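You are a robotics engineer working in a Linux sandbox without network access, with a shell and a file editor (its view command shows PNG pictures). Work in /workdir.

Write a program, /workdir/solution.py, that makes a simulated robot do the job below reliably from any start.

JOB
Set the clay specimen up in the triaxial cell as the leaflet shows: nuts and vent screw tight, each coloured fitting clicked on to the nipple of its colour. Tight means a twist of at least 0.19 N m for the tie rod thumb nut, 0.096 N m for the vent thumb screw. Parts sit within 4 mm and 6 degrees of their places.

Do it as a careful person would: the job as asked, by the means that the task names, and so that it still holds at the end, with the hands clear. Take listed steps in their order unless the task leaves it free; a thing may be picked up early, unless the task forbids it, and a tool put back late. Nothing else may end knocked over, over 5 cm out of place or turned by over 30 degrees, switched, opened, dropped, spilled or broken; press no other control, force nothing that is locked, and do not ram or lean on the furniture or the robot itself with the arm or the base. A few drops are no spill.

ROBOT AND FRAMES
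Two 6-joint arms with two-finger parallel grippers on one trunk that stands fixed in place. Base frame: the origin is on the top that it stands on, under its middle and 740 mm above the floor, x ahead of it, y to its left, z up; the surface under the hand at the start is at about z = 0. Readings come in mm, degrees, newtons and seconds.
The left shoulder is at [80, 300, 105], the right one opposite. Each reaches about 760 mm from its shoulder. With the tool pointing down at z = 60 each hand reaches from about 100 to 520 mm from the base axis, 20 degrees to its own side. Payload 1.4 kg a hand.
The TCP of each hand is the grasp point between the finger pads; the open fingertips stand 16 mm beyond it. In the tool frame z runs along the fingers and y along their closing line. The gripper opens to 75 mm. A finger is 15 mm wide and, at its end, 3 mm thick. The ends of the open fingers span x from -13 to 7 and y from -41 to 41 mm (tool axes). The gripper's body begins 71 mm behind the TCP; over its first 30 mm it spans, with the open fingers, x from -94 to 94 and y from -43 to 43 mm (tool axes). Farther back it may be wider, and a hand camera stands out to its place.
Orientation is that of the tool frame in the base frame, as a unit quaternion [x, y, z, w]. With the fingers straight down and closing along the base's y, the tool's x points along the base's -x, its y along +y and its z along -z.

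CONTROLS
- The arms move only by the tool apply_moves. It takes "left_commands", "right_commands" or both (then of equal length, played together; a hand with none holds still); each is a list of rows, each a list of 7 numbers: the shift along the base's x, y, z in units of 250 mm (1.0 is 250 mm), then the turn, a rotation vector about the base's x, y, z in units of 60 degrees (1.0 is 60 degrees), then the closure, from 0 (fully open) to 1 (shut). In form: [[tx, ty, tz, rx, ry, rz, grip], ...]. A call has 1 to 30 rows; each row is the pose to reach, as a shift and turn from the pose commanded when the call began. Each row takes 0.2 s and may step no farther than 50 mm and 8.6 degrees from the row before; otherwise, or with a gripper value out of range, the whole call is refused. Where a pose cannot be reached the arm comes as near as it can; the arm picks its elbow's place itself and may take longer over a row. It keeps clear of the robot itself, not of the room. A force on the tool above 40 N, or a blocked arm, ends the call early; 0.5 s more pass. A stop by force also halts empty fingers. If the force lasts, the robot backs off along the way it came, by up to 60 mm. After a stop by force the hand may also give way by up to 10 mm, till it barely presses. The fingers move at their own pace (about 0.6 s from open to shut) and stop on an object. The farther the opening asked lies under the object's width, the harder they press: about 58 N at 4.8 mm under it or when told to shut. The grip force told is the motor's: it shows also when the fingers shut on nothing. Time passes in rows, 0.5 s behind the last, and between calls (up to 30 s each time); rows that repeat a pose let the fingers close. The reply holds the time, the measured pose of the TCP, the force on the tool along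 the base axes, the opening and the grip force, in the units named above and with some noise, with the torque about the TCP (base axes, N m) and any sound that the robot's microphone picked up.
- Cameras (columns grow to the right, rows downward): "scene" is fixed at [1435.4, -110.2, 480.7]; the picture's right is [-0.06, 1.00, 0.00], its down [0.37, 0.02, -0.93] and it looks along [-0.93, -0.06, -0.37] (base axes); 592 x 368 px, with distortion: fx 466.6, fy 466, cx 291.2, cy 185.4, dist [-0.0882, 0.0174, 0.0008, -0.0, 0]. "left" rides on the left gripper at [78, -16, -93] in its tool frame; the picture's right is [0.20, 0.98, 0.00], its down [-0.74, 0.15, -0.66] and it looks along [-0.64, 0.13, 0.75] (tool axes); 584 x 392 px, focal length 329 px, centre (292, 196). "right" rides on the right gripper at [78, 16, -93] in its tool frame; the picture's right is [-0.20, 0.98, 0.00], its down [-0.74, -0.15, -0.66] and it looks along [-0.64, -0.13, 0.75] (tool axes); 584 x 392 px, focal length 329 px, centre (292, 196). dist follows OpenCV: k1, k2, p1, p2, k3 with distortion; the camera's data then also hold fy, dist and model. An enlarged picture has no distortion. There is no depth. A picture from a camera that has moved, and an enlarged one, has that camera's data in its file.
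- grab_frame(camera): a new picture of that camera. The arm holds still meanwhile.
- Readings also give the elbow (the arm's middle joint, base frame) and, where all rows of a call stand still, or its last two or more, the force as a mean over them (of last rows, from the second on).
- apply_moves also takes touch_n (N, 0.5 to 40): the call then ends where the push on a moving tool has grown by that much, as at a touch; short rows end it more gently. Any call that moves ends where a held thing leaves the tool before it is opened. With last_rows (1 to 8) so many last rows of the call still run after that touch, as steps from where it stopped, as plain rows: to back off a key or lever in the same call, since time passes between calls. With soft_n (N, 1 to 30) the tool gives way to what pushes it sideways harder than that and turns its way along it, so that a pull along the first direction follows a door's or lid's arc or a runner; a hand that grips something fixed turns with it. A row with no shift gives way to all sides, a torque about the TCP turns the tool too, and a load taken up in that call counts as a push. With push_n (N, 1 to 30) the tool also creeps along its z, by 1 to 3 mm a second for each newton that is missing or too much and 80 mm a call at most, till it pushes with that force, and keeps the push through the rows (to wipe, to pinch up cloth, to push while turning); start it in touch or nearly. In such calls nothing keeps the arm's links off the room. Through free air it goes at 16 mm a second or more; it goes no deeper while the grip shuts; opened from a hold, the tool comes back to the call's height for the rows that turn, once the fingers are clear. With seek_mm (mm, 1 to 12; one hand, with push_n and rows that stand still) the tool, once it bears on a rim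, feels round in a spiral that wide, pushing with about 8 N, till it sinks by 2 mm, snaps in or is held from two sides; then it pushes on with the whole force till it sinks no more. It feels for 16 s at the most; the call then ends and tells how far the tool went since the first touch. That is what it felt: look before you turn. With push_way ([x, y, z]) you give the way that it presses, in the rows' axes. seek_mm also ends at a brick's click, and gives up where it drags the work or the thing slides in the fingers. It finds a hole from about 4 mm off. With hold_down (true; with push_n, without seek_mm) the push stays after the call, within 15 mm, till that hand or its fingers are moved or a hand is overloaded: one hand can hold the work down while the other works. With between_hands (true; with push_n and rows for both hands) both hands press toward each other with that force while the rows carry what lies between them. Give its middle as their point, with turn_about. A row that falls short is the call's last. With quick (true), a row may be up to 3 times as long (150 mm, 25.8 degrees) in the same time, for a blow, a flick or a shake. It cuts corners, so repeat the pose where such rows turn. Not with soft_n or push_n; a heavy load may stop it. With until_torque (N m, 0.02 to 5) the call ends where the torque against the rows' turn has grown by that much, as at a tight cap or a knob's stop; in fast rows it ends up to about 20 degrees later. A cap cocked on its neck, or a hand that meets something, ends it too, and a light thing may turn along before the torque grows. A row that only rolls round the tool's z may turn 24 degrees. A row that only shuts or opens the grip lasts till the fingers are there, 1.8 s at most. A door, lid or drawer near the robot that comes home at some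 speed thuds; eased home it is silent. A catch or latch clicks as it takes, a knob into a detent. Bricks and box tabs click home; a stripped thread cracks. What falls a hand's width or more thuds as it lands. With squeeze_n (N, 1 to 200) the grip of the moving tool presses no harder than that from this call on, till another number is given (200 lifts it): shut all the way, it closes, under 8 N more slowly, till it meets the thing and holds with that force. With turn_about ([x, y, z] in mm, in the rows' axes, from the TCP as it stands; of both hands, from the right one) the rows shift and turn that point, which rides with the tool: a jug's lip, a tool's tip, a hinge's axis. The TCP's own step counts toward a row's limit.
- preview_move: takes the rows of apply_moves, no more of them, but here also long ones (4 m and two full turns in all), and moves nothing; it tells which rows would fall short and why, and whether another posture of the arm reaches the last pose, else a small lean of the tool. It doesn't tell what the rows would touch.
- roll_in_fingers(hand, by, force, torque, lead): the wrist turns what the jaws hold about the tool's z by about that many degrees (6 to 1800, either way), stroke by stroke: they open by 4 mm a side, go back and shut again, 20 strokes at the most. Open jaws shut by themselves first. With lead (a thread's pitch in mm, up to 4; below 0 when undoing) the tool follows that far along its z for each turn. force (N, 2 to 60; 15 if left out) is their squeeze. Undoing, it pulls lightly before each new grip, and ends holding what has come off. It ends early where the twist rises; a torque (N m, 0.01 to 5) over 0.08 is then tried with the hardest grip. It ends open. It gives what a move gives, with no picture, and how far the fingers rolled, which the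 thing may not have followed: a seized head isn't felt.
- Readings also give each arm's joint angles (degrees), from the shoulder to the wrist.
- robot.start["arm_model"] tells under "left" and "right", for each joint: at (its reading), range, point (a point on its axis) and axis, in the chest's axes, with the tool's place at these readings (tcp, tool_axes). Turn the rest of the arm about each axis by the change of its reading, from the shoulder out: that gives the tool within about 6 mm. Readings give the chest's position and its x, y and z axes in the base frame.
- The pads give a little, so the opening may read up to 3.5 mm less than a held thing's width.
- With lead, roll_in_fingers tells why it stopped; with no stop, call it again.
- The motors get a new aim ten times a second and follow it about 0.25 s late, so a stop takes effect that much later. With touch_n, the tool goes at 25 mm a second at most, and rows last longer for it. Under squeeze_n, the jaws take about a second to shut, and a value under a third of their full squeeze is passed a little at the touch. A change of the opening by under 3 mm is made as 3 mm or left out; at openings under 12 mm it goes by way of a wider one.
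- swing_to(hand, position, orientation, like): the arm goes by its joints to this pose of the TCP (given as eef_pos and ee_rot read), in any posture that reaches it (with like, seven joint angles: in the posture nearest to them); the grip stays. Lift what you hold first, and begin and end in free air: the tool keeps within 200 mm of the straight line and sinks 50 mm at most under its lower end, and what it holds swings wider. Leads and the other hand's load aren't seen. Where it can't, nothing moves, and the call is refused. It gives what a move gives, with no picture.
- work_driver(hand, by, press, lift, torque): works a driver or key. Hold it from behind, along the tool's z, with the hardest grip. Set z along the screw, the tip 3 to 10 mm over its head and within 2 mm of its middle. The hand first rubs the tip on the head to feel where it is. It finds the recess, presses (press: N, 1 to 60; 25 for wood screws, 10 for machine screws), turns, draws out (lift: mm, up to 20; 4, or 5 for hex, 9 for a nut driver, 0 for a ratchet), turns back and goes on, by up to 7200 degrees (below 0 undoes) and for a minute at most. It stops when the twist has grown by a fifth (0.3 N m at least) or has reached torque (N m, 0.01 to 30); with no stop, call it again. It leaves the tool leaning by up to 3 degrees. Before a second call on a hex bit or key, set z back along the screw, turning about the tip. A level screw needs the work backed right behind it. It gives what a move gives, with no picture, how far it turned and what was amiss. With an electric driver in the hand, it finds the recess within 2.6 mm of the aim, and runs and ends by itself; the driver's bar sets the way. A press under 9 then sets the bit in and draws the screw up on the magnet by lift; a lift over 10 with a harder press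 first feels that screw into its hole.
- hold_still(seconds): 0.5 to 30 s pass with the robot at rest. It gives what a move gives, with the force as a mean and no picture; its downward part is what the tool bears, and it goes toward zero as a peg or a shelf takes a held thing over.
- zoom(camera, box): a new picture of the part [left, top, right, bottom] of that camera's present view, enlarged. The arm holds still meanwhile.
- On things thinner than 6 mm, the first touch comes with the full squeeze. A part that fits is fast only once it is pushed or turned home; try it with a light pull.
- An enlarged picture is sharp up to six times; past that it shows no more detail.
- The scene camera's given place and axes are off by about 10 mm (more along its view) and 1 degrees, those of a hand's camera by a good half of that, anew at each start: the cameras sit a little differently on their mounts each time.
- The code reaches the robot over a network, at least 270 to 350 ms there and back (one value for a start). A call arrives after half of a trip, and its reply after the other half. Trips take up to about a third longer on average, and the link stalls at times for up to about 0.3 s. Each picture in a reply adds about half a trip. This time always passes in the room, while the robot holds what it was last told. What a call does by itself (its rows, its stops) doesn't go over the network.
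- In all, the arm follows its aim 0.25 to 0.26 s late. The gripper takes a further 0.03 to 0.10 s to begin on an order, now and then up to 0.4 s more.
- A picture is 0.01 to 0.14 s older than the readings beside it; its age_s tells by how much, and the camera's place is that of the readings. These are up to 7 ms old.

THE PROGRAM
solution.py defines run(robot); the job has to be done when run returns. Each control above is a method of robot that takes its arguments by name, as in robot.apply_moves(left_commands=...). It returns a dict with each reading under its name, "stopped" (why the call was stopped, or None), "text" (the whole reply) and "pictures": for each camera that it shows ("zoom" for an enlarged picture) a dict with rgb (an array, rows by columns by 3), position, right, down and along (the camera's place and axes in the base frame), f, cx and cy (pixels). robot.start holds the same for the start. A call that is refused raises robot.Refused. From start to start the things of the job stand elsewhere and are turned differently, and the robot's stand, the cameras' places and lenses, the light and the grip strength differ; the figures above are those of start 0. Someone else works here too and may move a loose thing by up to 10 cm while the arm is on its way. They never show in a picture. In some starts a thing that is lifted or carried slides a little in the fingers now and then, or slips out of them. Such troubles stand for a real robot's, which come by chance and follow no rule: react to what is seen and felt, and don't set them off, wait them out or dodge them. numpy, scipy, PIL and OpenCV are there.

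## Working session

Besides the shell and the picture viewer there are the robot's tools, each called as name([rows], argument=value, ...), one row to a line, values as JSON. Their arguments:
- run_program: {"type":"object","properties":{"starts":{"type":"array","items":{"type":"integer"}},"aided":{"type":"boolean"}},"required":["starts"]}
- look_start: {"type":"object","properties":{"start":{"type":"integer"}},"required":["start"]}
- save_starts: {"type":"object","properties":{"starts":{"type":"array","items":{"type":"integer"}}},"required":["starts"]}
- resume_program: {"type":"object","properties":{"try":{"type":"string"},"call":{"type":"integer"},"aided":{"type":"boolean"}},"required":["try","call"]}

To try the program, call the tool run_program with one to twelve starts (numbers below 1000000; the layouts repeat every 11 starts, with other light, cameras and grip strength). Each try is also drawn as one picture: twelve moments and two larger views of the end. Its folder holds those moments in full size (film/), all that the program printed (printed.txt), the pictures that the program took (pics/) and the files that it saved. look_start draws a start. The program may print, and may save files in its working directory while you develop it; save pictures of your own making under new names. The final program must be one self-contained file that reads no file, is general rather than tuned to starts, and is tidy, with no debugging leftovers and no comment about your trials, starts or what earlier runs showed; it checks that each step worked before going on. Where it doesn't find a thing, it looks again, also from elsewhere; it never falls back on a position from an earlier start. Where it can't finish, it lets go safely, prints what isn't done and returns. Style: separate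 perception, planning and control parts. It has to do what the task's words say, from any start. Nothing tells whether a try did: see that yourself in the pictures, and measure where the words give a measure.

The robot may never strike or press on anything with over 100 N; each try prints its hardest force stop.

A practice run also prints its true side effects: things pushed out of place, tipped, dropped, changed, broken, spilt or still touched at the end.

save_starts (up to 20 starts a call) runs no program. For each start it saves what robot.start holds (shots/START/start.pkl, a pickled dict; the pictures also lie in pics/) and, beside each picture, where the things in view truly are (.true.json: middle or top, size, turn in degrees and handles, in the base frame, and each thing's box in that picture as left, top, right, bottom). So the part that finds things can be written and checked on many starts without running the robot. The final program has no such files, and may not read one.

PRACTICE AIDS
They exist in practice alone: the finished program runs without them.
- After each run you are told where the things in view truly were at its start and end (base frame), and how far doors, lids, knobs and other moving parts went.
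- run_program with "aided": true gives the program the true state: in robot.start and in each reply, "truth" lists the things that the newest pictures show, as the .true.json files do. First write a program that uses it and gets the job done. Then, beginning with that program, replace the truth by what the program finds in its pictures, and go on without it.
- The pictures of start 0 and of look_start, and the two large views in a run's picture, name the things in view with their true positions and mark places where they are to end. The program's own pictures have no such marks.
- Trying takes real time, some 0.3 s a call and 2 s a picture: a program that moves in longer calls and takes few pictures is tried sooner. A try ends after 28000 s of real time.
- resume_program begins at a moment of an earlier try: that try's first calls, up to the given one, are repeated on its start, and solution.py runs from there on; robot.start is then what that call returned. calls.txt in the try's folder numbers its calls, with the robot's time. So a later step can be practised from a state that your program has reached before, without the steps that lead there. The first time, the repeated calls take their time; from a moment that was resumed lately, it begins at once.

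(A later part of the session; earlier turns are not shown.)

```bash
cd /workdir; cat src/j_job.py; cat src/b_parts.py
```

```text
# =====================================================================================
# The job, in the leaflet's order
# =====================================================================================
TRIES = 4


class Job(Skills):
    """The steps. Each can be begun again after a trouble."""

    def __init__(self, robot):
        super().__init__(robot)
        self.seated, self.rest_home, self.failures = {}, None, 0

    def steps(self):
        rods = range(len(RODS))
        return [
            ('finding the parts', self.find_parts),
            *((f'the {colour} fitting', self.connect, colour) for colour in ('red', 'blue', 'yellow')),
            ('setting the chamber aside', self.park, 'chamber'),
            ('setting the specimen aside', self.park, 'specimen'),
            ('setting the loading pad aside', self.park_pad),
            ('the lower disc', self.pile_disc, PEDESTAL_TOP),
            ('the specimen', self.pile, 'specimen', PEDESTAL_TOP + 8),
            ('the upper disc', self.pile_disc, PEDESTAL_TOP + 84),
            ('the loading pad', self.pile, 'pad', PEDESTAL_TOP + 92),
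            ('putting the disc rest back', self.return_rest),
            ('the chamber', self.set_chamber),
            ('the head', self.set_head),
            *((f'washer {rod + 1}', self.set_washer, rod) for rod in rods),
            *(step for rod in rods for step in ((f'starting nut {rod + 1}', self.start_nut, rod),
                                                (f'running nut {rod + 1} down', self.run_nut, rod))),
            *((f'tightening nut {rod + 1}', self.tighten_nut, rod) for rod in (2, 1, 0, 2)),
            ('starting the vent screw', self.start_vent),
            ('tightening the vent screw', self.tighten_vent),
            ('the ram', self.set_ram),
        ]

    def carry_out(self, step, *arguments):
        for self.failures in range(TRIES):
            try:
                return step(*arguments)
            except Trouble:
                if self.failures == TRIES - 1:
                    raise

    def seat(self, at, **how):
        return Seat(Pose(None, at), self.plan.named('base'), **how)

    def top(self):
        return self.plan.named('base').pose((0, 0, ROD_TOP - 8))

    def bring(self, arm, name, seat):
        """Has the arm hold a loose part of this name, gripped so that it can go to the seat."""
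        if arm.load is None:
            loose = [body for body in self.sight.bodies if body.name == name and body not in self.seated.values()]
            body = loose[0] if len(loose) == 1 else max(loose, key=lambda body: self.plan.grip(arm, body, [seat])[0])
            self.fetch(arm, body, lambda: self.plan.grip(arm, body, [seat]))
        return arm.load

    def confirm(self, arm, body, seat, key, height=3.0):
        """Looks whether a part that was let go is on its seat."""
        doubt = spread((1.5, 1.5, 1.5), (1, 1, 0.5 * body.shape.turns))
        if not self.look(arm, body.middle, np.clip(body.shape.extent + 25, 50, 95), body, doubt):
            with suppress(Trouble):
                self.find_again(arm, body)
        off = body.pose.pos - seat.pose.pos
        if norm(off[:2]) > 3.3 or abs(off[2]) > height:
            raise Trouble(f'the {body.name} is not on its seat')
        self.seated[key] = body

    def find_parts(self):
        self.sight.bodies.clear()
        doubtful = self.sight.survey()
        self.plan.mark_table()
        self.insist(self.plan.named('base') not in doubtful, 'the cell base')
        for arm in (self.right, self.left):
            self.calibrate(arm)
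        for body in doubtful:
            if body.name != 'leaflet':
                self.find_again(self.left if body.name in NIPPLES else self.right, body)
        self.plan.mark_table()
        self.rest_home = self.plan.named('rest').pose

    def calibrate(self, arm):
        """Learns an arm's errors from pictures of the base out of different postures."""
        arm.model.learn(arm.joints, arm.factors, arm.read, np.linalg.inv(spread((4, 4, 2), 100)))
        shots = []
        for posture in self.plan.calibration(arm):
            self.travel(arm, posture, 35, 42)
            arm.pause(0.5)
            shots.append((self.sight.hand_view(arm), arm.joints, arm.slack))
        self.insist(self.sight.learn_arm(arm, shots) >= 3, 'the cell base')
        if arm is self.right:
            self.stand_aside(arm)

    def connect(self, colour):
        arm, seat = self.left, self.seat((*NIPPLES[colour], NIPPLE_FOOT), way=((0, -2), (0, 35)))
        body, mouth = self.bring(arm, colour, seat), NIPPLE_TOP - NIPPLE_FOOT
        tool = self.way_to(arm, seat)
        self.go(arm, tool(mouth + 20))
        self.sight.in_hand(arm)
        self.insert(arm, seat, tool, mouth, 55)
        self.descend(arm, tool, 2)
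        self.click(arm, tool)
        self.rise_from(arm, self.release(arm, seat, 14))
        self.confirm(arm, body, seat, colour)
        if len(self.seated) == len(NIPPLES):
            self.stand_aside(arm)

    def park(self, name, spots=None):
        """Stands a part where it is not in the way, or on the best of the spots that a function gives."""
        arm, body = self.right, self.plan.named(name)
        spots = spots or (lambda: self.plan.parking(arm, body))
        if arm.load is None:
            seat = self.fetch(arm, body, lambda: self.plan.grip(arm, body, spots()))
        else:
            seat = self.plan.parking(arm, body)[0]
        self.stand(arm, seat)
        self.plan.parked.append(body)

    def park_pad(self):
        """Frees the post by which the rest is slid."""
        arm, pad = self.right, self.plan.named('pad')
        if arm.load is not pad:
            if pad.parent is self.plan.named('rest') and self.plan.reach(arm, pad) < 0.15 + 0.1 * self.failures:
                self.swing_rest()
            if arm.load:
                self.put_ram(self.holder(), 30)
        self.park('pad')

    def holder(self):
        return Seat(Pose(None, dict(CARRIED['tray'])['ram']), self.plan.named('tray'), way=((0, 0), (0, 50)))

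    def swing_rest(self):
        """Hooks the ram behind the rest, where the fingers do not reach, and swings its near end in."""
        arm, rest = self.right, self.plan.named('rest')
        self.bring(arm, 'ram', self.holder())
        self.go(arm, raised(self.plan.hook(arm, rest)[0][0], 25, 40))
        self.sight.in_hand(arm)
        self.insist(self.look(arm, rest.pose((70, -10, 15)), 70, rest, spread((1, 1, 0), (0, 0, 1))), 'the disc rest')
        path, goal = self.plan.hook(arm, rest)
        arm.line(raised(path[0], 0, 16), 6)
        for up in (16, 16, 14, 12, 10, 8, 6, 4, 2, 0):
            arm.steer(raised(path[0], 0, up))
        arm.follow(arm.postures(path), 4)
        arm.line(raised(arm.pose, -8, 40), 10)
        rest.place(goal)
        self.relocate(rest)

    def relocate(self, rest):
        if not self.look(self.right, rest.pose((35, 0, 15)), 90, rest, spread((4, 4, 0), (0, 0, 4))):
            self.find_again(self.right, rest)

    def slide_rest(self, choose):
        arm, rest, post = self.right, self.plan.named('rest'), Pose(None, HOLDS['rest'].at)
        goal = self.fetch(arm, rest, choose)
        path = [between(rest.pose @ post, goal @ post, share) @ (arm.held @ post).inverse()
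                for share in np.linspace(0, 1, 16)[1:]]
        try:
            arm.follow(arm.postures(path), 6, hold=1)
            arm.settle(path[-1], 2.0, 3)
        finally:
            if arm.load:
                self.release(arm, Seat(goal), 18)
        arm.line(raised(arm.pose, 12, 36), 10)
        self.relocate(rest)

    def return_rest(self):
        rest = self.plan.named('rest')
        if np.any(np.greater(apart(rest.pose, self.rest_home), (25, 14))):
            self.slide_rest(lambda: self.plan.slide_back(self.right, rest, self.rest_home))
        if np.any(np.greater(apart(rest.pose, self.rest_home), (43, 24))):
            raise Trouble('the disc rest is not back in its place')

    def pile_disc(self, height):
        arm, rest = self.right, self.plan.named('rest')
        hardest = min((self.plan.reach(arm, disc) for disc in rest.family(self.sight.bodies)[1:]), default=1)
        if arm.load is None and hardest < 0.3 + 0.2 * self.failures:
            self.slide_rest(lambda: self.plan.slide_in(arm, rest))
        self.pile('disc', height)

    def pile(self, name, height):
        arm, seat = self.right, self.seat((0, 0, height), way=((0, -2), (0, 12), (50, 20), (105, 22)), gate=210)
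        body = self.bring(arm, name, seat)
        self.stack(arm, seat)
        self.confirm(arm, body, seat, height)

    def set_chamber(self):
        clear = ROD_TOP - PLATE_TOP + 16
        arm, seat = self.right, self.seat((0, 0, PLATE_TOP), way=((0, 0), (0, 40), (0, clear + 5)))
        body, mouth = self.bring(arm, 'chamber', seat), SPIGOT_TOP - PLATE_TOP
        tool = self.way_to(arm, seat)
        self.go(arm, tool(clear))
        self.sight.in_hand(arm)
        arm.settle(tool(clear), 1.5)
        self.insist(self.look(arm, self.top() + 25 * UP, 110), 'the cell')
        arm.settle(tool(clear - 3), 1.5)
        for up in np.arange(clear - 10, mouth + 12, -8):
            arm.steer(tool(up), 0.3)
        self.insert(arm, seat, tool, mouth, 90)
        self.bear_down(arm, tool, 6)
        self.rise_from(arm, self.release(arm, seat, 15))
        body.place(seat.pose)
        self.seated['chamber'] = body

    def set_head(self):
        height, lever = PLATE_TOP + CHAMBER_HEIGHT, (25, 25, 58)
        arm, mouth = self.right, ROD_TOP - height
        seat = self.seat((0, 0, height), way=((0, 0), (0, mouth + 18)), keyed=True)
        if arm.load is None and self.plan.grip(arm, self.plan.named('head'), [seat])[0] < 0.2:
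            self.park('head', lambda: self.plan.stopovers(arm, self.plan.named('head'), seat))
        body = self.bring(arm, 'head', seat)
        tool = self.way_to(arm, seat)
        self.go(arm, tool(mouth + 18))
        self.watch(self.top())
        self.sight.in_hand(arm)
        self.insert(arm, seat, tool, mouth, 90, lever)
        self.descend(arm, tool, 0, lever=lever)
        self.bear_down(arm, tool, 2)
        self.rise_from(arm, self.release(arm, seat, 15))
        self.confirm(arm, body, seat, 'head')

    def start_on(self, name, seat, mouth):
        """Fetches a small part and starts it on its rod or in its hole; gives it and its way."""
        arm = self.right
        body = self.bring(arm, name, seat)
        tool = self.way_to(arm, seat)
        self.go(arm, tool(mouth + 16))
        if seat.parent.name == 'base':
            self.watch(self.top())
        self.sight.in_hand(arm)
        self.insert(arm, seat, tool, mouth)
        return body, tool

    def rod_seat(self, rod, height):
        return self.seat((*RODS[rod], height), way=((0, 18), (0, ROD_TOP - height + 18)))

    def set_washer(self, rod):
        arm, seat = self.right, self.rod_seat(rod, HEAD_TOP)
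        body, tool = self.start_on('washer', seat, ROD_TOP - HEAD_TOP)
        self.descend(arm, tool, 5)
        self.release(arm, seat)
        body.place(seat.pose)
        arm.line(raised(arm.pose, 0, 36), 10)
        self.confirm(arm, body, seat, ('washer', rod))

    def catch_thread(self, arm, seat, tool, height):
        """Turns the load a little under a light push, so that its thread takes, and lets it go."""
        self.descend(arm, tool, height)
        arm.press(tool(height), 2.5)
        pose, foot = tool(height), seat.pose.pos
        turns = self.plan.free_turn(arm, pose, foot)
        arm.play([arm.pressing(pose.turned(turn * DEG * UP, foot), 2.5) for turn in turns])
        arm.press(pose.turned(turns[-1] * DEG * UP, foot), 0)
        body = self.release(arm, seat, 13)
        body.place(seat.pose.shifted(height * UP))
        self.rise_from(arm, body)

    def start_nut(self, rod):
        seat = self.rod_seat(rod, NUT_SEAT)
        body, tool = self.start_on('nut', seat, ROD_TOP - NUT_SEAT)
        self.catch_thread(self.right, seat, tool, 7)
        self.confirm(self.right, body, seat, ('nut', rod), 11)

    def run_nut(self, rod):
        """A nut that bears on the head before the others are near it would tip the head."""
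        self.run_down(self.right, self.seated['nut', rod], self.rod_seat(rod, NUT_SEAT), NUT_PITCH, 0.5)
        self.rise_from(self.right, self.seated['nut', rod])

    def tighten_nut(self, rod):
        arm, body = self.right, self.seated['nut', rod]
        self.tighten(arm, body, self.straddle(arm, body), 1.4 * NUT_TIGHT, 45)
        self.rise_from(arm, body)

    def vent_seat(self):
        return self.seat((*VENT_HOLE, HEAD_TOP - 8), way=((0, 3), (0, 28)))

    def start_vent(self):
        body, tool = self.start_on('vent screw', self.vent_seat(), 8)
        self.catch_thread(self.right, self.vent_seat(), tool, 5.8)
        self.confirm(self.right, body, self.vent_seat(), 'vent screw', 7.5)

    def tighten_vent(self):
        arm, body = self.right, self.seated['vent screw']
        arc = self.run_down(arm, body, self.vent_seat(), VENT_PITCH, 0.1)
        self.tighten(arm, body, arc, 1.6 * VENT_TIGHT, 25)
        self.rise_from(arm, body)

    def put_ram(self, seat, mouth):
        arm = self.right
        body, tool = self.start_on('ram', seat, mouth)
        self.descend(arm, tool, 0)
        self.bear_down(arm, tool, 1.5)
        self.rise_from(arm, self.release(arm, seat, 15))
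        body.place(seat.pose)
        return body

    def set_ram(self):
        height = PEDESTAL_TOP + 108
        mouth = HEAD_TOP - HEAD_THICK + BOSS_TOP - height
        seat = self.seat((0, 0, height), way=((0, 0), (0, mouth + 18)))
        self.confirm(self.right, self.put_ram(seat, mouth), seat, 'ram')

    def withdraw(self):
        """Stands on the table whatever is still in a hand, and takes both arms out of the way."""
        for arm in (self.right, self.left):
            if arm.load:
                with suppress(Trouble):
                    self.stand(arm, self.plan.parking(arm, arm.load)[0])
            with suppress(Trouble):
                self.stand_aside(arm)


def run(robot):
    job = Job(robot)
    steps = job.steps()
    for done, (_, *step) in enumerate(steps):
        try:
            job.carry_out(*step)
        except Trouble as trouble:
            print(f'Stopped: {trouble}. Not done:', ', '.join(name for name, *_ in steps[done:]))
            break
    job.withdraw()


# =====================================================================================
# The parts. Each has its origin at the middle of its foot and z along its axis.
# =====================================================================================
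PLATE_TOP, SPIGOT_TOP, PEDESTAL_TOP, ROD_TOP = 22.0, 29.0, 38.0, 198.0
RODS = [58.0 * heading(a * DEG)[:2] for a in (90, 210, 330)]
NIPPLES = {'yellow': (52.0, -102.0), 'blue': (0.0, -102.0), 'red': (-52.0, -102.0)}
NIPPLE_FOOT, NIPPLE_TOP = 26.5, 39.5
VENT_HOLE = (0.0, -33.0)
HEAD_THICK, BOSS_TOP = 13.0, 35.0
CHAMBER_HEIGHT = 142.0
HEAD_TOP = PLATE_TOP + CHAMBER_HEIGHT + HEAD_THICK
NUT_SEAT = HEAD_TOP + 3
NUT_PITCH, VENT_PITCH = 1.25, 1.0
NUT_TIGHT, VENT_TIGHT = 0.19, 0.096  # newton metres
FITTING_HEIGHT = {'yellow': 50.0, 'blue': 34.0, 'red': 34.0}
BOARD_TOP = {'base': PLATE_TOP, 'tray': 8.0, 'rest': 8.0}

# What the base and the two boards carry, and where.
CARRIED = {
    'base': [('rods', (0, 0, 0))],
    'rest': [('disc', (-70, 0, 16)), ('disc', (0, 0, 16)), ('pad', (70, 0, 16))],
    'tray': [*(('nut', (x, 0, 8)) for x in (-60, 0, 60)), *(('washer', (x, -70, 17.3)) for x in (-60, 0, 60)),
             ('ram', (120, 0, 8)), ('vent screw', (120, -70, 12.5))],
}

# Logarithms of red over green, blue over green and brightness, each less that of the table.
COLOURS = {
    'table': (0, 0, 0), 'glass': (-0.03, 0.06, -0.25), 'grey': (0.12, 0.09, 0.05), 'white': (0.14, 0.05, 0.35),
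    'steel': (0.12, 0.03, -0.1), 'dark': (0.11, 0.08, -1.0), 'wood': (0.3, -0.27, 0.05), 'brass': (0.3, -0.55, -0.5),
    'clay': (0.62, -0.2, -0.85), 'red': (1.05, -0.02, -0.65), 'blue': (-0.3, 0.52, -0.45),
    'yellow': (0.24, -1.1, -0.3), 'paper': (0.14, 0.04, 0.17),
}


def base_shape():
    """The cell's base, with its origin under the pedestal and the nipples towards -y."""
    shape = Shape().box((-79.7, -135.0, 0), (79.7, 79.7, PLATE_TOP))
    shape.drum(38.2, PLATE_TOP, SPIGOT_TOP - 2, rims=(True, False))
    shape.drum(18.8, SPIGOT_TOP, PEDESTAL_TOP - 0.3)
    for colour, at in NIPPLES.items():
        shape.rim(15.1, PLATE_TOP, at).drum(8.9, PLATE_TOP, NIPPLE_FOOT - 0.2, at)
        shape.drum(3.8, NIPPLE_FOOT, NIPPLE_TOP - 1.2, at, rims=(False, True))
        shape.paint(colour, ring(12.5, PLATE_TOP + 0.5, at, 6))
    shape.paint('grey', grid((-70, 70), (-70, 0, 70), PLATE_TOP + 0.5))
    return shape.paint('grey', grid((-26, 26), (-125, -70), PLATE_TOP + 0.5)).paint('blue', ring(32, SPIGOT_TOP))


def rods_shape():
    shape = Shape()
    for at in RODS:
        shape.drum(3.85, PLATE_TOP, ROD_TOP - 0.3, at, rims=(True, False))
    return shape


def head_shape():
    shape = Shape(turns=True).drum(69.8, 0.2, HEAD_THICK - 0.2).drum(14.9, HEAD_THICK, BOSS_TOP - 0.3)
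    shape.rim(6.1, BOSS_TOP).rim(3.1, HEAD_THICK, VENT_HOLE)
    for at in RODS:
        shape.rim(4.45, HEAD_THICK, at)
    shape.paint('blue', ring(62, HEAD_THICK, count=12)).paint('blue', ring(44, HEAD_THICK))
    return shape.paint('brass', column(24, 28))


def fitting_shape(colour):
    top = FITTING_HEIGHT[colour] - 1.2
    shape = Shape().drum(10.4, 0.2, 14.5).drum(10.3, 14.5, top, rims=(False, True))
    return shape.paint(colour, column(20, top)).paint(colour, ring(8, top, count=6)).paint(colour, ring(8, 19, count=6))


def chamber_shape():
    shape = Shape(opaque=False).drum(45.0, 0, CHAMBER_HEIGHT, bore=39.0).rim(39.0, 0).rim(39.0, CHAMBER_HEIGHT)
    return shape.paint('glass', ring(40, 0)).paint('glass', ring(40, 35)).paint('glass', ring(40, 75))


def tray_shape():
    """The board that carries the washers, nuts, ram and vent screw, with its origin amid the nuts."""
    shape = Shape().box((-88.0, -100.0, 0), (150.0, 30.0, 8.0))
    shape.drum(16.0, 8, 38, (120, 0)).drum(14.0, 8, 19.7, (120, -70))
    return shape.paint('wood', grid((-82, -30, 30, 90, 144), (-94, -35, 24), 8))


def leaflet_shape():
    """The leaning board and the room over its foot, with its face towards -y."""
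    corners = [(x, y, z) for x in (-210, 210) for y, z in ((-92, 0), (55, 265), (68, 265), (96, 0))]
    shape = Shape().block(corners)
    shape.lines = [(np.array(corners[a], float), np.array(corners[b], float))
                   for a, b in ((0, 1), (4, 5), (0, 4), (1, 5), (0, 3))]
    shape.paint('paper', [(x, -92 + 0.555 * z, z) for x in (-200, -70, 70, 200) for z in (8, 130, 255)])
    shape.paint('paper', grid(np.linspace(-200, 200, 6), -88, 8)).paint('paper', grid(-202, (-20, 30, 80), 0))
    return shape.paint('table', grid(np.linspace(-200, 200, 6), -112, 0)).paint('table', grid(-228, (-85, -30, 30, 85), 0))


def rest_shape():
    shape = Shape().box((-100, -30, 0), (100, 30, 8))
    for x in (-70, 0, 70):
        shape.drum(13.0, 8, 16, (x, 0), rims=(True, False))
    return shape.paint('wood', grid((-95, -35, 35, 95), (-24, 24), 8))


SHAPES = {
    'base': base_shape(),
    'rods': rods_shape(),
    'head': head_shape(),
    'chamber': chamber_shape(),
    'disc': Shape().drum(18.9, 0.1, 7.9).paint('grey', ring(14, 8)),
    'specimen': Shape().drum(18.9, 0.2, 75.8).paint('clay', ring(16, 3) + ring(16, 38) + ring(16, 76)),
    'pad': Shape().drum(18.9, 0.2, 13.5).drum(10.7, 13.5, 15.8, rims=(False, True)).paint('white', ring(16, 13.5)),
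    'washer': Shape().drum(10.8, 0.1, 2.9).rim(4.7, 3.0).paint('steel', ring(8, 3)),
    'nut': Shape().drum(13.15, 6.1, 15.5).rim(4.4, 16.0).paint('brass', ring(10, 15.5)),
    'ram': Shape().drum(6.0, 0, 76.0, rims=(False, False)).drum(11.0, 76.0, 89.8).paint('steel', column(45, 89)),
    'vent screw': (Shape().drum(6.0, 8.0, 34.0, rims=(False, False)).drum(10.85, 34.0, 44.8)
                   .paint('dark', ring(8, 44.8))),
    'rest': rest_shape(),
    'leaflet': leaflet_shape(),
    'trunk': Shape().drum(50, 0, 45).drum(24, 45, 900, rims=(False, False), outline=False),
    'tray': tray_shape(),
    **{colour: fitting_shape(colour) for colour in NIPPLES},
}


class Hold(NamedTuple):
    """How a kind of part is gripped."""
    low: float        # height of the pads' lower corners over the part's foot
    width: float      # what lies between the pads
    opening: float
    squeeze: float    # newtons
    weight: float     # kilograms
    tilts: tuple      # of the tool from straight down, in degrees, the best first
    lift: float = 40.0
    off: float = 0.0  # from the part's axis to the grip, along the closing line
    at: tuple = (0.0, 0.0, 0.0)  # where that axis is


FULL_SQUEEZE = 200.0
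HOLDS = {
    **{colour: Hold(height - 24, 20.8, 40, FULL_SQUEEZE, 0.03, (20, 24, 28, 32, 36, 40, 44, 48))
       for colour, height in FITTING_HEIGHT.items()},
    'chamber': Hold(129, 9, 28, FULL_SQUEEZE, 0.27, (55, 59, 51), 30, off=42),
    'specimen': Hold(50, 38, 56, 6, 0.16, (55, 51, 47, 59, 43)),
    'disc': Hold(1, 38, 54, 15, 0.02, (43, 45, 47, 49, 51, 41, 38)),
    'pad': Hold(6, 38, 54, 15, 0.03, (43, 46, 48, 50, 52, 40, 37)),
    'rest': Hold(9.5, 26, 44, 25, 0.0, (44, 47, 49, 51, 52, 40), 0, at=(70.0, 0.0, 0.0)),
    'head': Hold(16, 30, 50, FULL_SQUEEZE, 0.5, (48, 50, 45, 52, 42)),
    'washer': Hold(-3, 21.6, 36, 20, 0.0, (42, 45, 38, 34, 48, 30)),
    'nut': Hold(6.5, 26.3, 42, 20, 0.02, (42, 45, 38, 34, 48, 30)),
    'vent screw': Hold(35.5, 21.7, 40, 20, 0.02, (45, 41, 49, 37, 33)),
    'ram': Hold(78.5, 22, 40, 25, 0.1, (45, 49, 41, 53, 37), 50),
}
```

```bash
cd /workdir; sed -E 's/(The )?[a-z]* ?joints allow[^|]*\|? ?//' logs/062_start22/log.txt | grep -vE '^  call[0-9]+ t[0-9]+ *$' | cut -c1-260; grep "joints allow" logs/062_start22/log.txt | head -2
```

```text
## find_parts() try0 t0 c0 real0
  survey#1 c12  [] 10s doubtful [] headE[-5.9 -2.1 -0.5] specimenE[-4.9 -0.7 -0. ] baseE[-3.3 -0.7 -0. ] yellowE[-0.7 -0.6 -0. ] redE[-0.2 -1.3 -0. ] blueE[-1.3 -0.3 -0. ] chamberE[-5.9 -0.5  0. ]
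  at r[292.8 -50.2 191. ] miss[1.7 2.1 1.3] c14 w75.0 
  at r[ 331.6 -234.6  177.4] miss[-0.4  0.9  0.4] c17 w75.0 
  at r[ 280.3 -137.4  178.9] miss[ 0.7 -1.  -0.8] c20 w75.0 
  at r[ 352.5 -212.4  210.9] miss[ 1.4 -0.5 -1.2] c23 w75.0 
  at r[ 312.8 -197.3  191.4] miss[0.5 0.1 1.6] c26 w75.0 
  at r[ 315.4 -113.1  220.2] miss[ 0.4 -0.5 -0.8] c29 w75.0 
  learnt 6 elbow 44
  at r[ 349.9 -298.4  298.4] miss[-0.1  1.6  3.4] c32 w75.0 
  at l[282.9 -94.6 187.5] miss[-1.1  1.  -2.2] c34 w75.0 
  at l[424.5  76.1 180.5] miss[-0.7 -0.1  0.9] c37 w75.0 
  at l[301.9 -10.6 180.1] miss[1.8 1.5 0.4] c40 w75.0 
  at l[350.5  35.6 188.4] miss[-0.5  0.7 -1.4] c43 w75.0 
  at l[374.5  25.  212.5] miss[-0.2  1.1 -1.5] c46 w75.0 
  at l[305.1 -22.4 190.5] miss[2.1 0.4 0.8] c49 w75.0 
  learnt 6 elbow 44
## connect('red',) try0 t81 c51 real125
  at l[339.6 209.3  64. ] miss[ 2.4 -2.4 -0.7] c53 w40.0 
  look#2 c56 True [0.86] 1s hand[ 2.5 -0.1  1.4][ 0.5  0.5 -0. ] red[-0.2  0.  -0.1]-0E[-0.5 -1.2 -0.1]
  settle 0.9 3 -0.2,-0.5,-1.2 -0.3,-0.9,-0.9 -0.2,-0.9,-0.9 0.2,-0.2,-0.9
  shut 20.0 miss[ 0.3  0.7 -0.9] F57.9
  close_on red az-42 t48 True
  in_hand#3 c65 True [0.85] 0s grasp[ 0.9 -0.7 -0. ][0.8 0.3 0. ]
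  at l[545.  -71.5  79.1] miss[-0.2  1.4 -4.4] c66 w19.8 
  in_hand#4 c67 True [0.72] 0s grasp[-1.3  0.9 -0.2][-1.  -0.6 -0. ]
  look#5 c73 True [0.67] 1s hand[-0.1  0.4 -0.2][-0.2 -0.7  0.2] grasp[ 0.2 -0.2  0.9][ 2.   3.3 -0. ]E[-3.7 -0.8 -0.1]
  FEEL True miss[-0.5 -0.4 -5.3] after -0.6,1.3,-1.4 0.4,0.5,0.6 0.4,0.5,0.6 -0.7,-0.3,-7.9 -0.3,-0.5,-3.8 0.1,-1.0,-1.8 0.1,-0.9,-0.8 -0.6,-0.4,0.5 -0.8,-0.2,0.1 -0.8,-0.2,1.2 -0.0,-0.2,1.3 -0.2,0.0,1.0 0.0,-0.2,2.4 -0.3,0.0,1.6 -0.3,0.0,3.0 0.2,-0.2,5.2
  insert 
  descend -0.3,-0.3,0.9
  press 10 miss[ 0.7 -1.1  2.3] F[ 2.4 -2.1  9.9] 
  call90 t145 stopped in row 8 (left hand): the arm was blocked; the commanded pose is now the measured one stopped in row 8 (left hand): the arm was blocked; the commanded pose is now the measured one
  call92 t150 stopped in row 10 (left hand): the arm was blocked; the commanded pose is now the measured one stopped in row 10 (left hand): the arm was blocked; the commanded pose is now the measured one
  !!! stopped in row 10 (left hand): the arm was blocked; the commanded pose is now the measured one connect>click>press>play 
## connect('red',) try1 t152 c93 real219
  at l[543.4 -71.6  81.7] miss[-1.   2.3 -0.7] c97 w19.8 
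  in_hand#6 c98 True [0.83] 0s grasp[ 0.6 -0.3  0.2][-4.8 -7.5 -0. ]
  look#7 c104 True [0.68] 1s hand[-0.4  0.4 -0.3][-0.3 -0.7  0. ] grasp[ 0.9 -0.4 -0.2][1.2 0.3 0. ]E[-5.  -0.4  0.3]
  insert -0.6,-1.2,-2.2 -1.0,-1.1,-1.8 -1.0,-1.1,-1.5 -1.6,-0.7,-6.4 -0.9,-0.3,-3.0 -0.8,-0.4,-1.9 0.2,0.4,0.4 1.2,-0.3,3.6 1.1,-0.2,1.6 0.2,0.8,-0.6 0.3,0.3,2.2 0.4,0.2,3.3 0.2,0.2,3.7 0.5,-0.1,4.6 1.5,-0.8,3.2 1.3,-0.5,1.1
  descend 1.1,-1.0,1.5 1.0,-0.8,2.0
  press 10 miss[ 1.5 -1.3  2.7] F[-1.8  1.7 10.1] 
  press 10 miss[ 1.2 -1.5  2.2] F[-1.2  0.4  9.8] 
  press 10 miss[ 1.4 -1.2  1.4] F[-2.4  1.5  8.8] 
  call125 t194 stopped in row 9 (left hand): the arm was blocked; the commanded pose is now the measured one heard: snap | stopped in row 9 (left hand): the arm was blocked; the commanded pose is now the measured one
  press 0 miss[-0.2  0.4 -0.1] F[-3.6  3.3  0.5] 
  press -2.5 miss[-0.6  0.7 -0.3] F[ 0.3  0.  -0.7] 
  press 0 miss[-0.5  0.6  0. ] F[-1.8  0.8  2.3] 
  released red at [549.2 -77.7  26.5] off[-1.4  1.   0. ] t203
  !!! the left arm does not reach that far connect>rise_from>line>postures 
## connect('red',) try2 t203 c130 real302
  at l[530.8 -64.4  92.2] miss[-1.8 -1.7  1. ] c133 w39.8 
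  look#8 c136 True [0.73] 1s hand[-1.7  0.9 -0.3][-0.3 -0.5  0.1] red[ 0.9 -0.8  0.5]-0E[-4.9 -0.5 -0. ]
  settle 1.1 -1.8,-0.6,-2.9 -1.6,-0.4,-2.6 -0.1,-0.5,-0.9
  shut 20.0 miss[ 0.8 -0.7 -0.2] F58.3
  close_on red az-42 t48 True
  in_hand#9 c143 True [0.97] 0s grasp[-0.8  0.3  0.4][-0.2  0.3  0. ]
  at l[542.7 -66.7  53.7] miss[ -4.1   9.3 -30.4] c147 w20.0 
  in_hand#10 c148 True [0.99] 0s grasp[-0.5  0.3  0.9][-1.4 -2.8 -0. ]
  look#11 c154 True [0.75] 1s hand[-1.1 -4.5 -1.3][ 0.4 -0.2 -2. ] grasp[ 0.9 -0.5 -0.2][-0.4 -3.  -0.1]E[-6.8 -6.3  2.5]
  insert -5.0,9.5,-19.6 -5.1,8.9,-16.6 -5.1,8.7,-16.1 -4.8,2.3,-16.8 -4.9,2.2,-15.6 -4.9,2.3,-14.8 -4.8,2.2,-13.0 -4.6,2.5,-12.0 -4.7,2.5,-12.3 -4.6,2.4,-11.4 -4.7,2.5,-10.3 -4.4,2.6,-8.7 -4.5,2.5,-7.9 -4.4,2.7,-6.9
  descend -4.3,2.6,0.5
  press 10 miss[-3.6  2.7  0.8] F[ 2.2 -3.9 12.4] 
  press 10 miss[-3.4  3.1  0.7] F[-0.5 -1.1  9.9] 
  press 10 miss[-3.3  3.1  0.7] F[-1.6 -0.3 10.3] 
  call172 t265 stopped in row 9 (left hand): the arm was blocked; the commanded pose is now the measured one stopped in row 9 (left hand): the arm was blocked; the commanded pose is now the measured one
  press 10 miss[-3.4  3.3  0.2] F[-4.5  2.9 12.9] 
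  call175 t271 stopped in row 7 (left hand): the arm was blocked; the commanded pose is now the measured one stopped in row 7 (left hand): the arm was blocked; the commanded pose is now the measured one
  press 10 miss[-3.7  3.2  0.2] F[-2.1  1.9 13.1] 
  call178 t278 stopped in row 7 (left hand): the arm was blocked; the commanded pose is now the measured one stopped in row 7 (left hand): the arm was blocked; the commanded pose is now the measured one
  press 10 miss[-3.6  3.2  0.4] F[-0.7 -0.3 14. ] 
  call181 t285 stopped in row 7 (left hand): the arm was blocked; the commanded pose is now the measured one stopped in row 7 (left hand): the arm was blocked; the commanded pose is now the measured one
  press 0 miss[-4.6  4.  -0.1] F[ 1.7 -0.4  3.6] 
  press -2.5 miss[-4.7  3.9 -0.5] F[ 0.3 -0.8  2.4] 
  press 0 miss[-4.5  3.9  0.1] F[-3.   2.7  2.1] 
  released red at [544.3 -73.3  26.5] off[-4.2  4.1  0. ] t294
  !!! the left arm does not reach that far connect>rise_from>line>postures 
## connect('red',) try3 t294 c186 real452
  at l[525.9 -60.   91.2] miss[-1.9 -1.6  0. ] c189 w39.8 
  look#12 c192 True [0.82] 1s hand[-2.1 -0.4  0.2][ 1.1 -0.2  0. ] red[ 0.4  0.9 -0.1]0E[-6.3 -3.4 -0.6]
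  settle 1.2 .4,1.4 -0.4,-0.8,-1.7 0.3,0.1,-1.4 0.2,0.2,-1.4 0.1,0.2,-1.2
  shut 20.0 miss[ 1.1  1.2 -1.1] F58.1
  close_on red az-42 t48 True
  in_hand#13 c201 True [1.0] 0s grasp[-1.2  0.6  2. ][-2.8 -3.8 -0.1]
  !!! the red cannot go to its seat as it is held connect>way_to>azimuth 
  at r[ 349.5 -299.7  298.1] miss[-0.4  0.4  3.1] c202 w75.0 
  call203 t324  heard: pop
  at l[ 195.6 -162.1   45.7] miss[ 1.3  4.2 -0.8] c203 w20.0 
  in_hand#14 c204 True [0.92] 0s grasp[ 2.3 -5.2 -0.4][-15.9  -6.7   0. ]
  settle 0.2 -1.5,-0.2,-1.3 -0.5,0.7,-0.8 -0.4,0.4,-1.8 -0.2,0.0,0.2
  press 2.0 miss[ 0.8 -2.4  2.8] F[-1.3  3.1  1.2] -0.2,0.0,1.7 0.3,-1.0,2.5 0.1,-0.2,1.6 0.3,-0.8,2.9 0.7,-2.1,4.3
  press 0 miss[ 0.6 -2.2  2.6] F[ 0.1 -1.6  0.9] 
  released red at [ 195.1 -170.7    0. ] off[ 0.1 -0.7  0. ] t343
  at l[350.5 297.1 293.6] miss[ 0.4 -2.9 -1.4] c219 w38.0 
## end t350 c219 real518 cpu31
  call14 t22  right joints allow a turn about the tool's z of: [30.0, -210.0]
  call17 t27  right joints allow a turn about the tool's z of: [170.0, -70.0]
```

```bash
cd /workdir; ls runs | tail -12; ls runs/062_start22 runs/062_start22/film; cat src/g_plan.py; sed -n 1,140p src/g_tasks.py
```

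```text
061_start20
061_start21
062_start110
062_start111
062_start119
062_start120
062_start22
062_start221
062_start223
062_start230
062_start26
062_start29
runs/062_start22:
calls.txt
film
film.png
pics
printed.txt
solution.py

runs/062_start22/film:
00_0s.png
01_23s.png
02_51s.png
03_71s.png
04_93s.png
05_111s.png
06_139s.png
07_163s.png
08_207s.png
09_245s.png
10_308s.png
11_350s.png


# =====================================================================================
# Planning: clearances and paths
# =====================================================================================
FINGERS = {sign: finger_shape(sign) for sign in (1, -1)}
PALMS = {side: palm_shape(side) for side in SIDE_SIGN}
LINKS = [Shape().drum(55, -55, length + 55) for length in (UPPER_ARM, norm(FOREARM), WRIST_DROP)]
FULL_OPENING = 75.0
LINK_RADIUS, OWN_RADIUS = 39.0, 62.0


class Space:
    """The room that one arm has among the bodies, with a given opening and load.

    `load` is a shape and its pose in the tool's frame. The hand may touch the bodies in
    `by_hand` and the load those in `by_load` (None there stands for the table).
    """

    def __init__(self, model, bodies, opening, load=None, by_hand=(), by_load=()):
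        self.model = model
        self.movers = [(FINGERS[sign], Pose(None, (0, sign * opening / 2, 0)), by_hand) for sign in FINGERS]
        self.movers.append((PALMS[model.side], Pose(), ()))
        if load:
            self.movers.append((*load, by_load))
        self.bodies = [(body, body.pose.inverse(), body.pose(body.shape.skin)) for body in bodies]
        self.tops = [skin[:, 2].max() for _, _, skin in self.bodies]
        self.middles = np.array([body.middle for body in bodies])
        self.extents = np.array([body.shape.extent for body in bodies])

    def hand_gap(self, tool, limit):
        """How near the hand and its load come to anything, if it is nearer than the limit."""
        for shape, local, allowed in self.movers:
            pose = tool @ local
            points, back = pose(shape.skin), pose.inverse()
            if None not in allowed:
                limit = min(limit, points[:, 2].min())
            apart = np.linalg.norm(self.middles - pose(shape.middle), axis=1) - self.extents - shape.extent
            for i in np.flatnonzero(apart < limit):
                body, inverse, skin = self.bodies[i]
                if body not in allowed:
                    limit = min(body.shape.gap(inverse(points), limit), shape.gap(back(skin), limit))
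        return limit

    def gap(self, joints, limit):
        tool, (root, shoulder, elbow, bend, wrist, _), axes = self.model.chain(joints)
        knee = elbow + np.cross(bend - elbow, axes[2]) / 10
        ends = ((shoulder, elbow, 6), (elbow - 10 * axes[2], elbow + 10 * axes[2], 2), (knee, bend, 9),
                (bend, wrist, 3), (wrist, wrist + 50 * unit(np.cross(axes[2], bend - wrist)), 2))
        links = np.vstack([np.linspace(*end) for end in ends])
        near = min(limit + LINK_RADIUS, links[:, 2].min())
        lowest = links[:, 2].min()
        for (body, inverse, _), top in zip(self.bodies, self.tops):
            if top > lowest - near:
                near = body.shape.gap(inverse(links), near)
        near -= LINK_RADIUS
        if joints[2] > 110:
            own = np.vstack([np.linspace(root * (1, 1, 0), root, 4), np.linspace(shoulder, elbow, 9)])
            near = PALMS[self.model.side].gap(tool.inverse()(own), near + OWN_RADIUS) - OWN_RADIUS
        return self.hand_gap(tool, near)

    def ease(self, poses):
        """How freely the arm takes all these poses: about 1 at best, and under 0 if it cannot."""
        room, gap, postures = 18.0, 16.0, []
        for pose in poses:
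            postures.append(self.model.solve(pose))
            room = min(room, self.model.room(postures[-1]) - 1)
            if room < 0:
                return -1.0
        for joints in postures:
            gap = self.gap(joints, gap)
            if gap < 2:
                return -1.0
        room, gap = room / 18, (gap - 2) / 14
        twisted = max(abs(joints[4] - 90) / 250 + abs(joints[5]) / 500 for joints in postures)
        return min(room, gap) * (0.8 + 0.1 * (room + gap) - twisted)

    def sweep(self, a, b):
        """About how far any part of the hand moves between two postures."""
        return float(np.abs(b - a) @ (600, 600, 520, 330, 260, 150)) * DEG

    def passable(self, a, b, margin):
        """Whether the straight way between two postures keeps the margin that each posture needs."""
        length, done = max(self.sweep(a, b), 1e-6), 0.0
        while done < length:
            joints = a + (b - a) * done / length
            gap, needed = self.gap(joints, 90), margin(joints)
            if gap < needed:
                return False
            done += max(gap - needed / 2, 5)
        return True

    def route(self, start, goal, wanted):
        """Postures that lead from start to goal in straight steps, or None.

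        The margin grows from what there is at the two ends to the wanted one.
        """
        ends = [(end, self.gap(end, wanted + 1) - 1) for end in (start, goal)]

        def margin(joints):
            return min(wanted, *(gap + 0.08 * self.sweep(joints, end) for end, gap in ends))

        if self.passable(start, goal, margin):
            return [start, goal]
        chance = np.random.default_rng(0)
        trees = [[[start]], [[goal]]]
        for turn in range(600):
            own, other = trees[turn % 2], trees[1 - turn % 2]
            wish = start + (goal - start) * chance.uniform(-0.2, 1.2)
            wish = wish + chance.normal((0, -14, -5, 0, 0, 0), (15, 15, 15, 20, 15, 25)) * (1 + turn / 200)
            wish = np.clip(wish, JOINT_LOW + (8, 8, 20, 8, 8, 8), JOINT_HIGH - 8)
            branch = min(own, key=lambda path: self.sweep(path[-1], wish))
            step = branch[-1] + (wish - branch[-1]) * min(1, chance.uniform(60, 400) / self.sweep(branch[-1], wish))
            if self.gap(step, 50) < wanted or not self.passable(branch[-1], step, margin):
                continue
            own.append(branch + [step])
            facing = min(other, key=lambda path: self.sweep(path[-1], step))
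            if self.passable(step, facing[-1], margin):
                path = own[-1] + facing[::-1]
                return self.straighten(path[::-1] if turn % 2 else path, margin)
        return None

    def straighten(self, path, margin):
        if len(path) <= 2:
            return path
        last = next((i for i in range(len(path) - 1, 1, -1) if self.passable(path[0], path[i], margin)), 1)
        return [path[0]] + self.straighten(path[last:], margin)


# =====================================================================================
# Planning: grips, places and viewpoints (azimuths and tilts in degrees)
# =====================================================================================
CORNER = np.array([6.2, 0.0, 15.4])  # of the pads, in the tool's frame: the lowest point of a tilted hand
AZIMUTHS = np.arange(-180, 180, 6.0)
STROKE = 114.0


def tool_at(point, azimuth, tilt):
    """The tool's pose with the pads' corner at a point."""
    return Pose(aim(azimuth, tilt), point) @ Pose(None, -CORNER)


def ahead(tool):
    """The level direction in which the fingers point."""
    return unit(np.cross(tool.rot[:, 1], UP))


def raised(tool, back, up):
    return tool.shifted(UP * up - back * ahead(tool))


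class Grip(NamedTuple):
    """One way of gripping a body."""
    body: Body
    azimuth: float
    tilt: float
    side: int = 0

    @property
    def point(self):
        hold = HOLDS[self.body.name]
        return self.body.pose(hold.at) + hold.low * UP + self.side * hold.off * heading((self.azimuth + 90) * DEG)

    @property
    def held(self):
        return self.tool().inverse() @ self.body.pose

    def tool(self, share=0.0):
        """The tool's pose at the grip, or this share of the way out to where it looks from."""
        clear = max(32, self.body.shape.bounds[1][2] - HOLDS[self.body.name].low + 16)
        return raised(tool_at(self.point, self.azimuth, self.tilt), 15 * share, clear * share)


class Seat(Frame):
    """Where a part's foot is to go.

    `way` lists points (back, up) of its way in. A `keyed` part has to be turned as the seat is.
    `gate` is the direction from the seat's x axis in which the hand has to come in between the rods.
    """

    def __init__(self, local, parent=None, way=((0, 0), (0, 30)), keyed=False, gate=None):
        super().__init__(local, parent)
        self.way, self.keyed, self.gate = way, keyed, gate

    def azimuths(self, held):
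        if self.keyed:
            return [(self.pose.yaw + bearing(held.inverse().rot[:, 1])) / DEG - 90]
        return AZIMUTHS if self.gate is None else [self.pose.yaw / DEG + self.gate]

    def tool(self, held, azimuth, back=0.0, up=0.0):
        """The tool's pose that has the part upright on its way to the seat."""
        choices, hand = self.azimuths(held), held.inverse()
        azimuth = choices[0] if len(choices) == 1 else azimuth
        return raised(upright(self.pose.pos, (azimuth + 90) * DEG - bearing(hand.rot[:, 1])) @ hand, back, up)


class Planner:
    """Chooses how the arms go about a step. It moves nothing."""

    def __init__(self, bodies, arms):
        self.bodies, self.arms = bodies, arms
        self.table, self.parked = None, []

    def named(self, name):
        return next(body for body in self.bodies if body.name == name)

    def mark_table(self):
        """The table reaches at least as far as the arms and the things that stand on it."""
        points = np.vstack([*(body.pose(body.shape.skin) for body in self.bodies),
                            *(arm_root(arm.side) * (1, 1, 0) for arm in self.arms)])
        self.table = ConvexHull(points[points[:, 2] < 10, :2]).equations

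    def inland(self, points):
        return -(points[..., :2] @ self.table[:, :2].T + self.table[:, 2]).max(axis=-1)

    def clearance(self, points, without):
        return np.min([body.shape.distance(body.pose.inverse()(points)) for body in self.bodies if body not in without],
                      axis=0)

    def space(self, arm, opening, without=(), by_hand=()):
        """The room for the hand alone, as if the other arm were away."""
        return Space(arm.model, [body for body in self.bodies if body not in without], opening, by_hand=by_hand)

    def surroundings(self, arm, more=(), by_load=()):
        """The room for the arm as it is, with its load."""
        things = [body for body in self.bodies if arm.load not in body.chain()]
        return Space(arm.model, [*things, *more], arm.opening, arm.load and (arm.load.shape, arm.held), (), by_load)

    def route(self, arm, goal, margin):
        """A way to a posture, past the other arm, or None."""
        space = self.surroundings(arm, [body for other in self.arms if other is not arm
                                        for body in (other.palm, *other.links)])
        if space.gap(goal, 30) < self.surroundings(arm).gap(goal, 30):
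            return None
        return space.route(arm.posture, goal, margin) or space.route(arm.posture, goal, margin / 2)

    def seat_space(self, arm, body, seat):
        without = [body] + (seat.parent.family(self.bodies) if seat.gate is not None else [])
        return self.space(arm, HOLDS[body.name].width + 10, without, [None, seat.parent])

    @staticmethod
    def way_in(space, seat, held):
        """The ease and the azimuth of the best way to a seat."""
        return max((space.ease(seat.tool(held, azimuth, *point) for point in seat.way), azimuth)
                   for azimuth in seat.azimuths(held))

    def azimuth(self, arm, seat):
        ease, azimuth = self.way_in(self.seat_space(arm, arm.load, seat), seat, arm.held)
        if ease < 0 and len(seat.azimuths(arm.held)) > 1:
            raise Trouble(f'the {arm.load.name} cannot go to its seat as it is held')
        return azimuth

    def grips(self, arm, body):
        """For each tilt and side, the grips that the arm can take on a body, with their ease."""
        hold = HOLDS[body.name]
        space = self.space(arm, hold.opening, by_hand=[None, body, body.parent])
        for tilt in hold.tilts:
            for side in (1, -1) if hold.off else (0,):
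                grips = [Grip(body, azimuth, tilt, side) for azimuth in AZIMUTHS]
                rated = [(space.ease(map(grip.tool, (0, 1))), grip) for grip in grips]
                yield sorted((pair for pair in rated if pair[0] > 0), key=lambda pair: -pair[0])

    def grip(self, arm, body, seats):
        """The ease, the grip and the seat with which a body is best brought to one of the seats."""
        best, spaces = (0.0, None, None), [self.seat_space(arm, body, seat) for seat in seats]
        for rated in self.grips(arm, body):
            for rank, (seat, space) in enumerate(zip(seats, spaces)):
```

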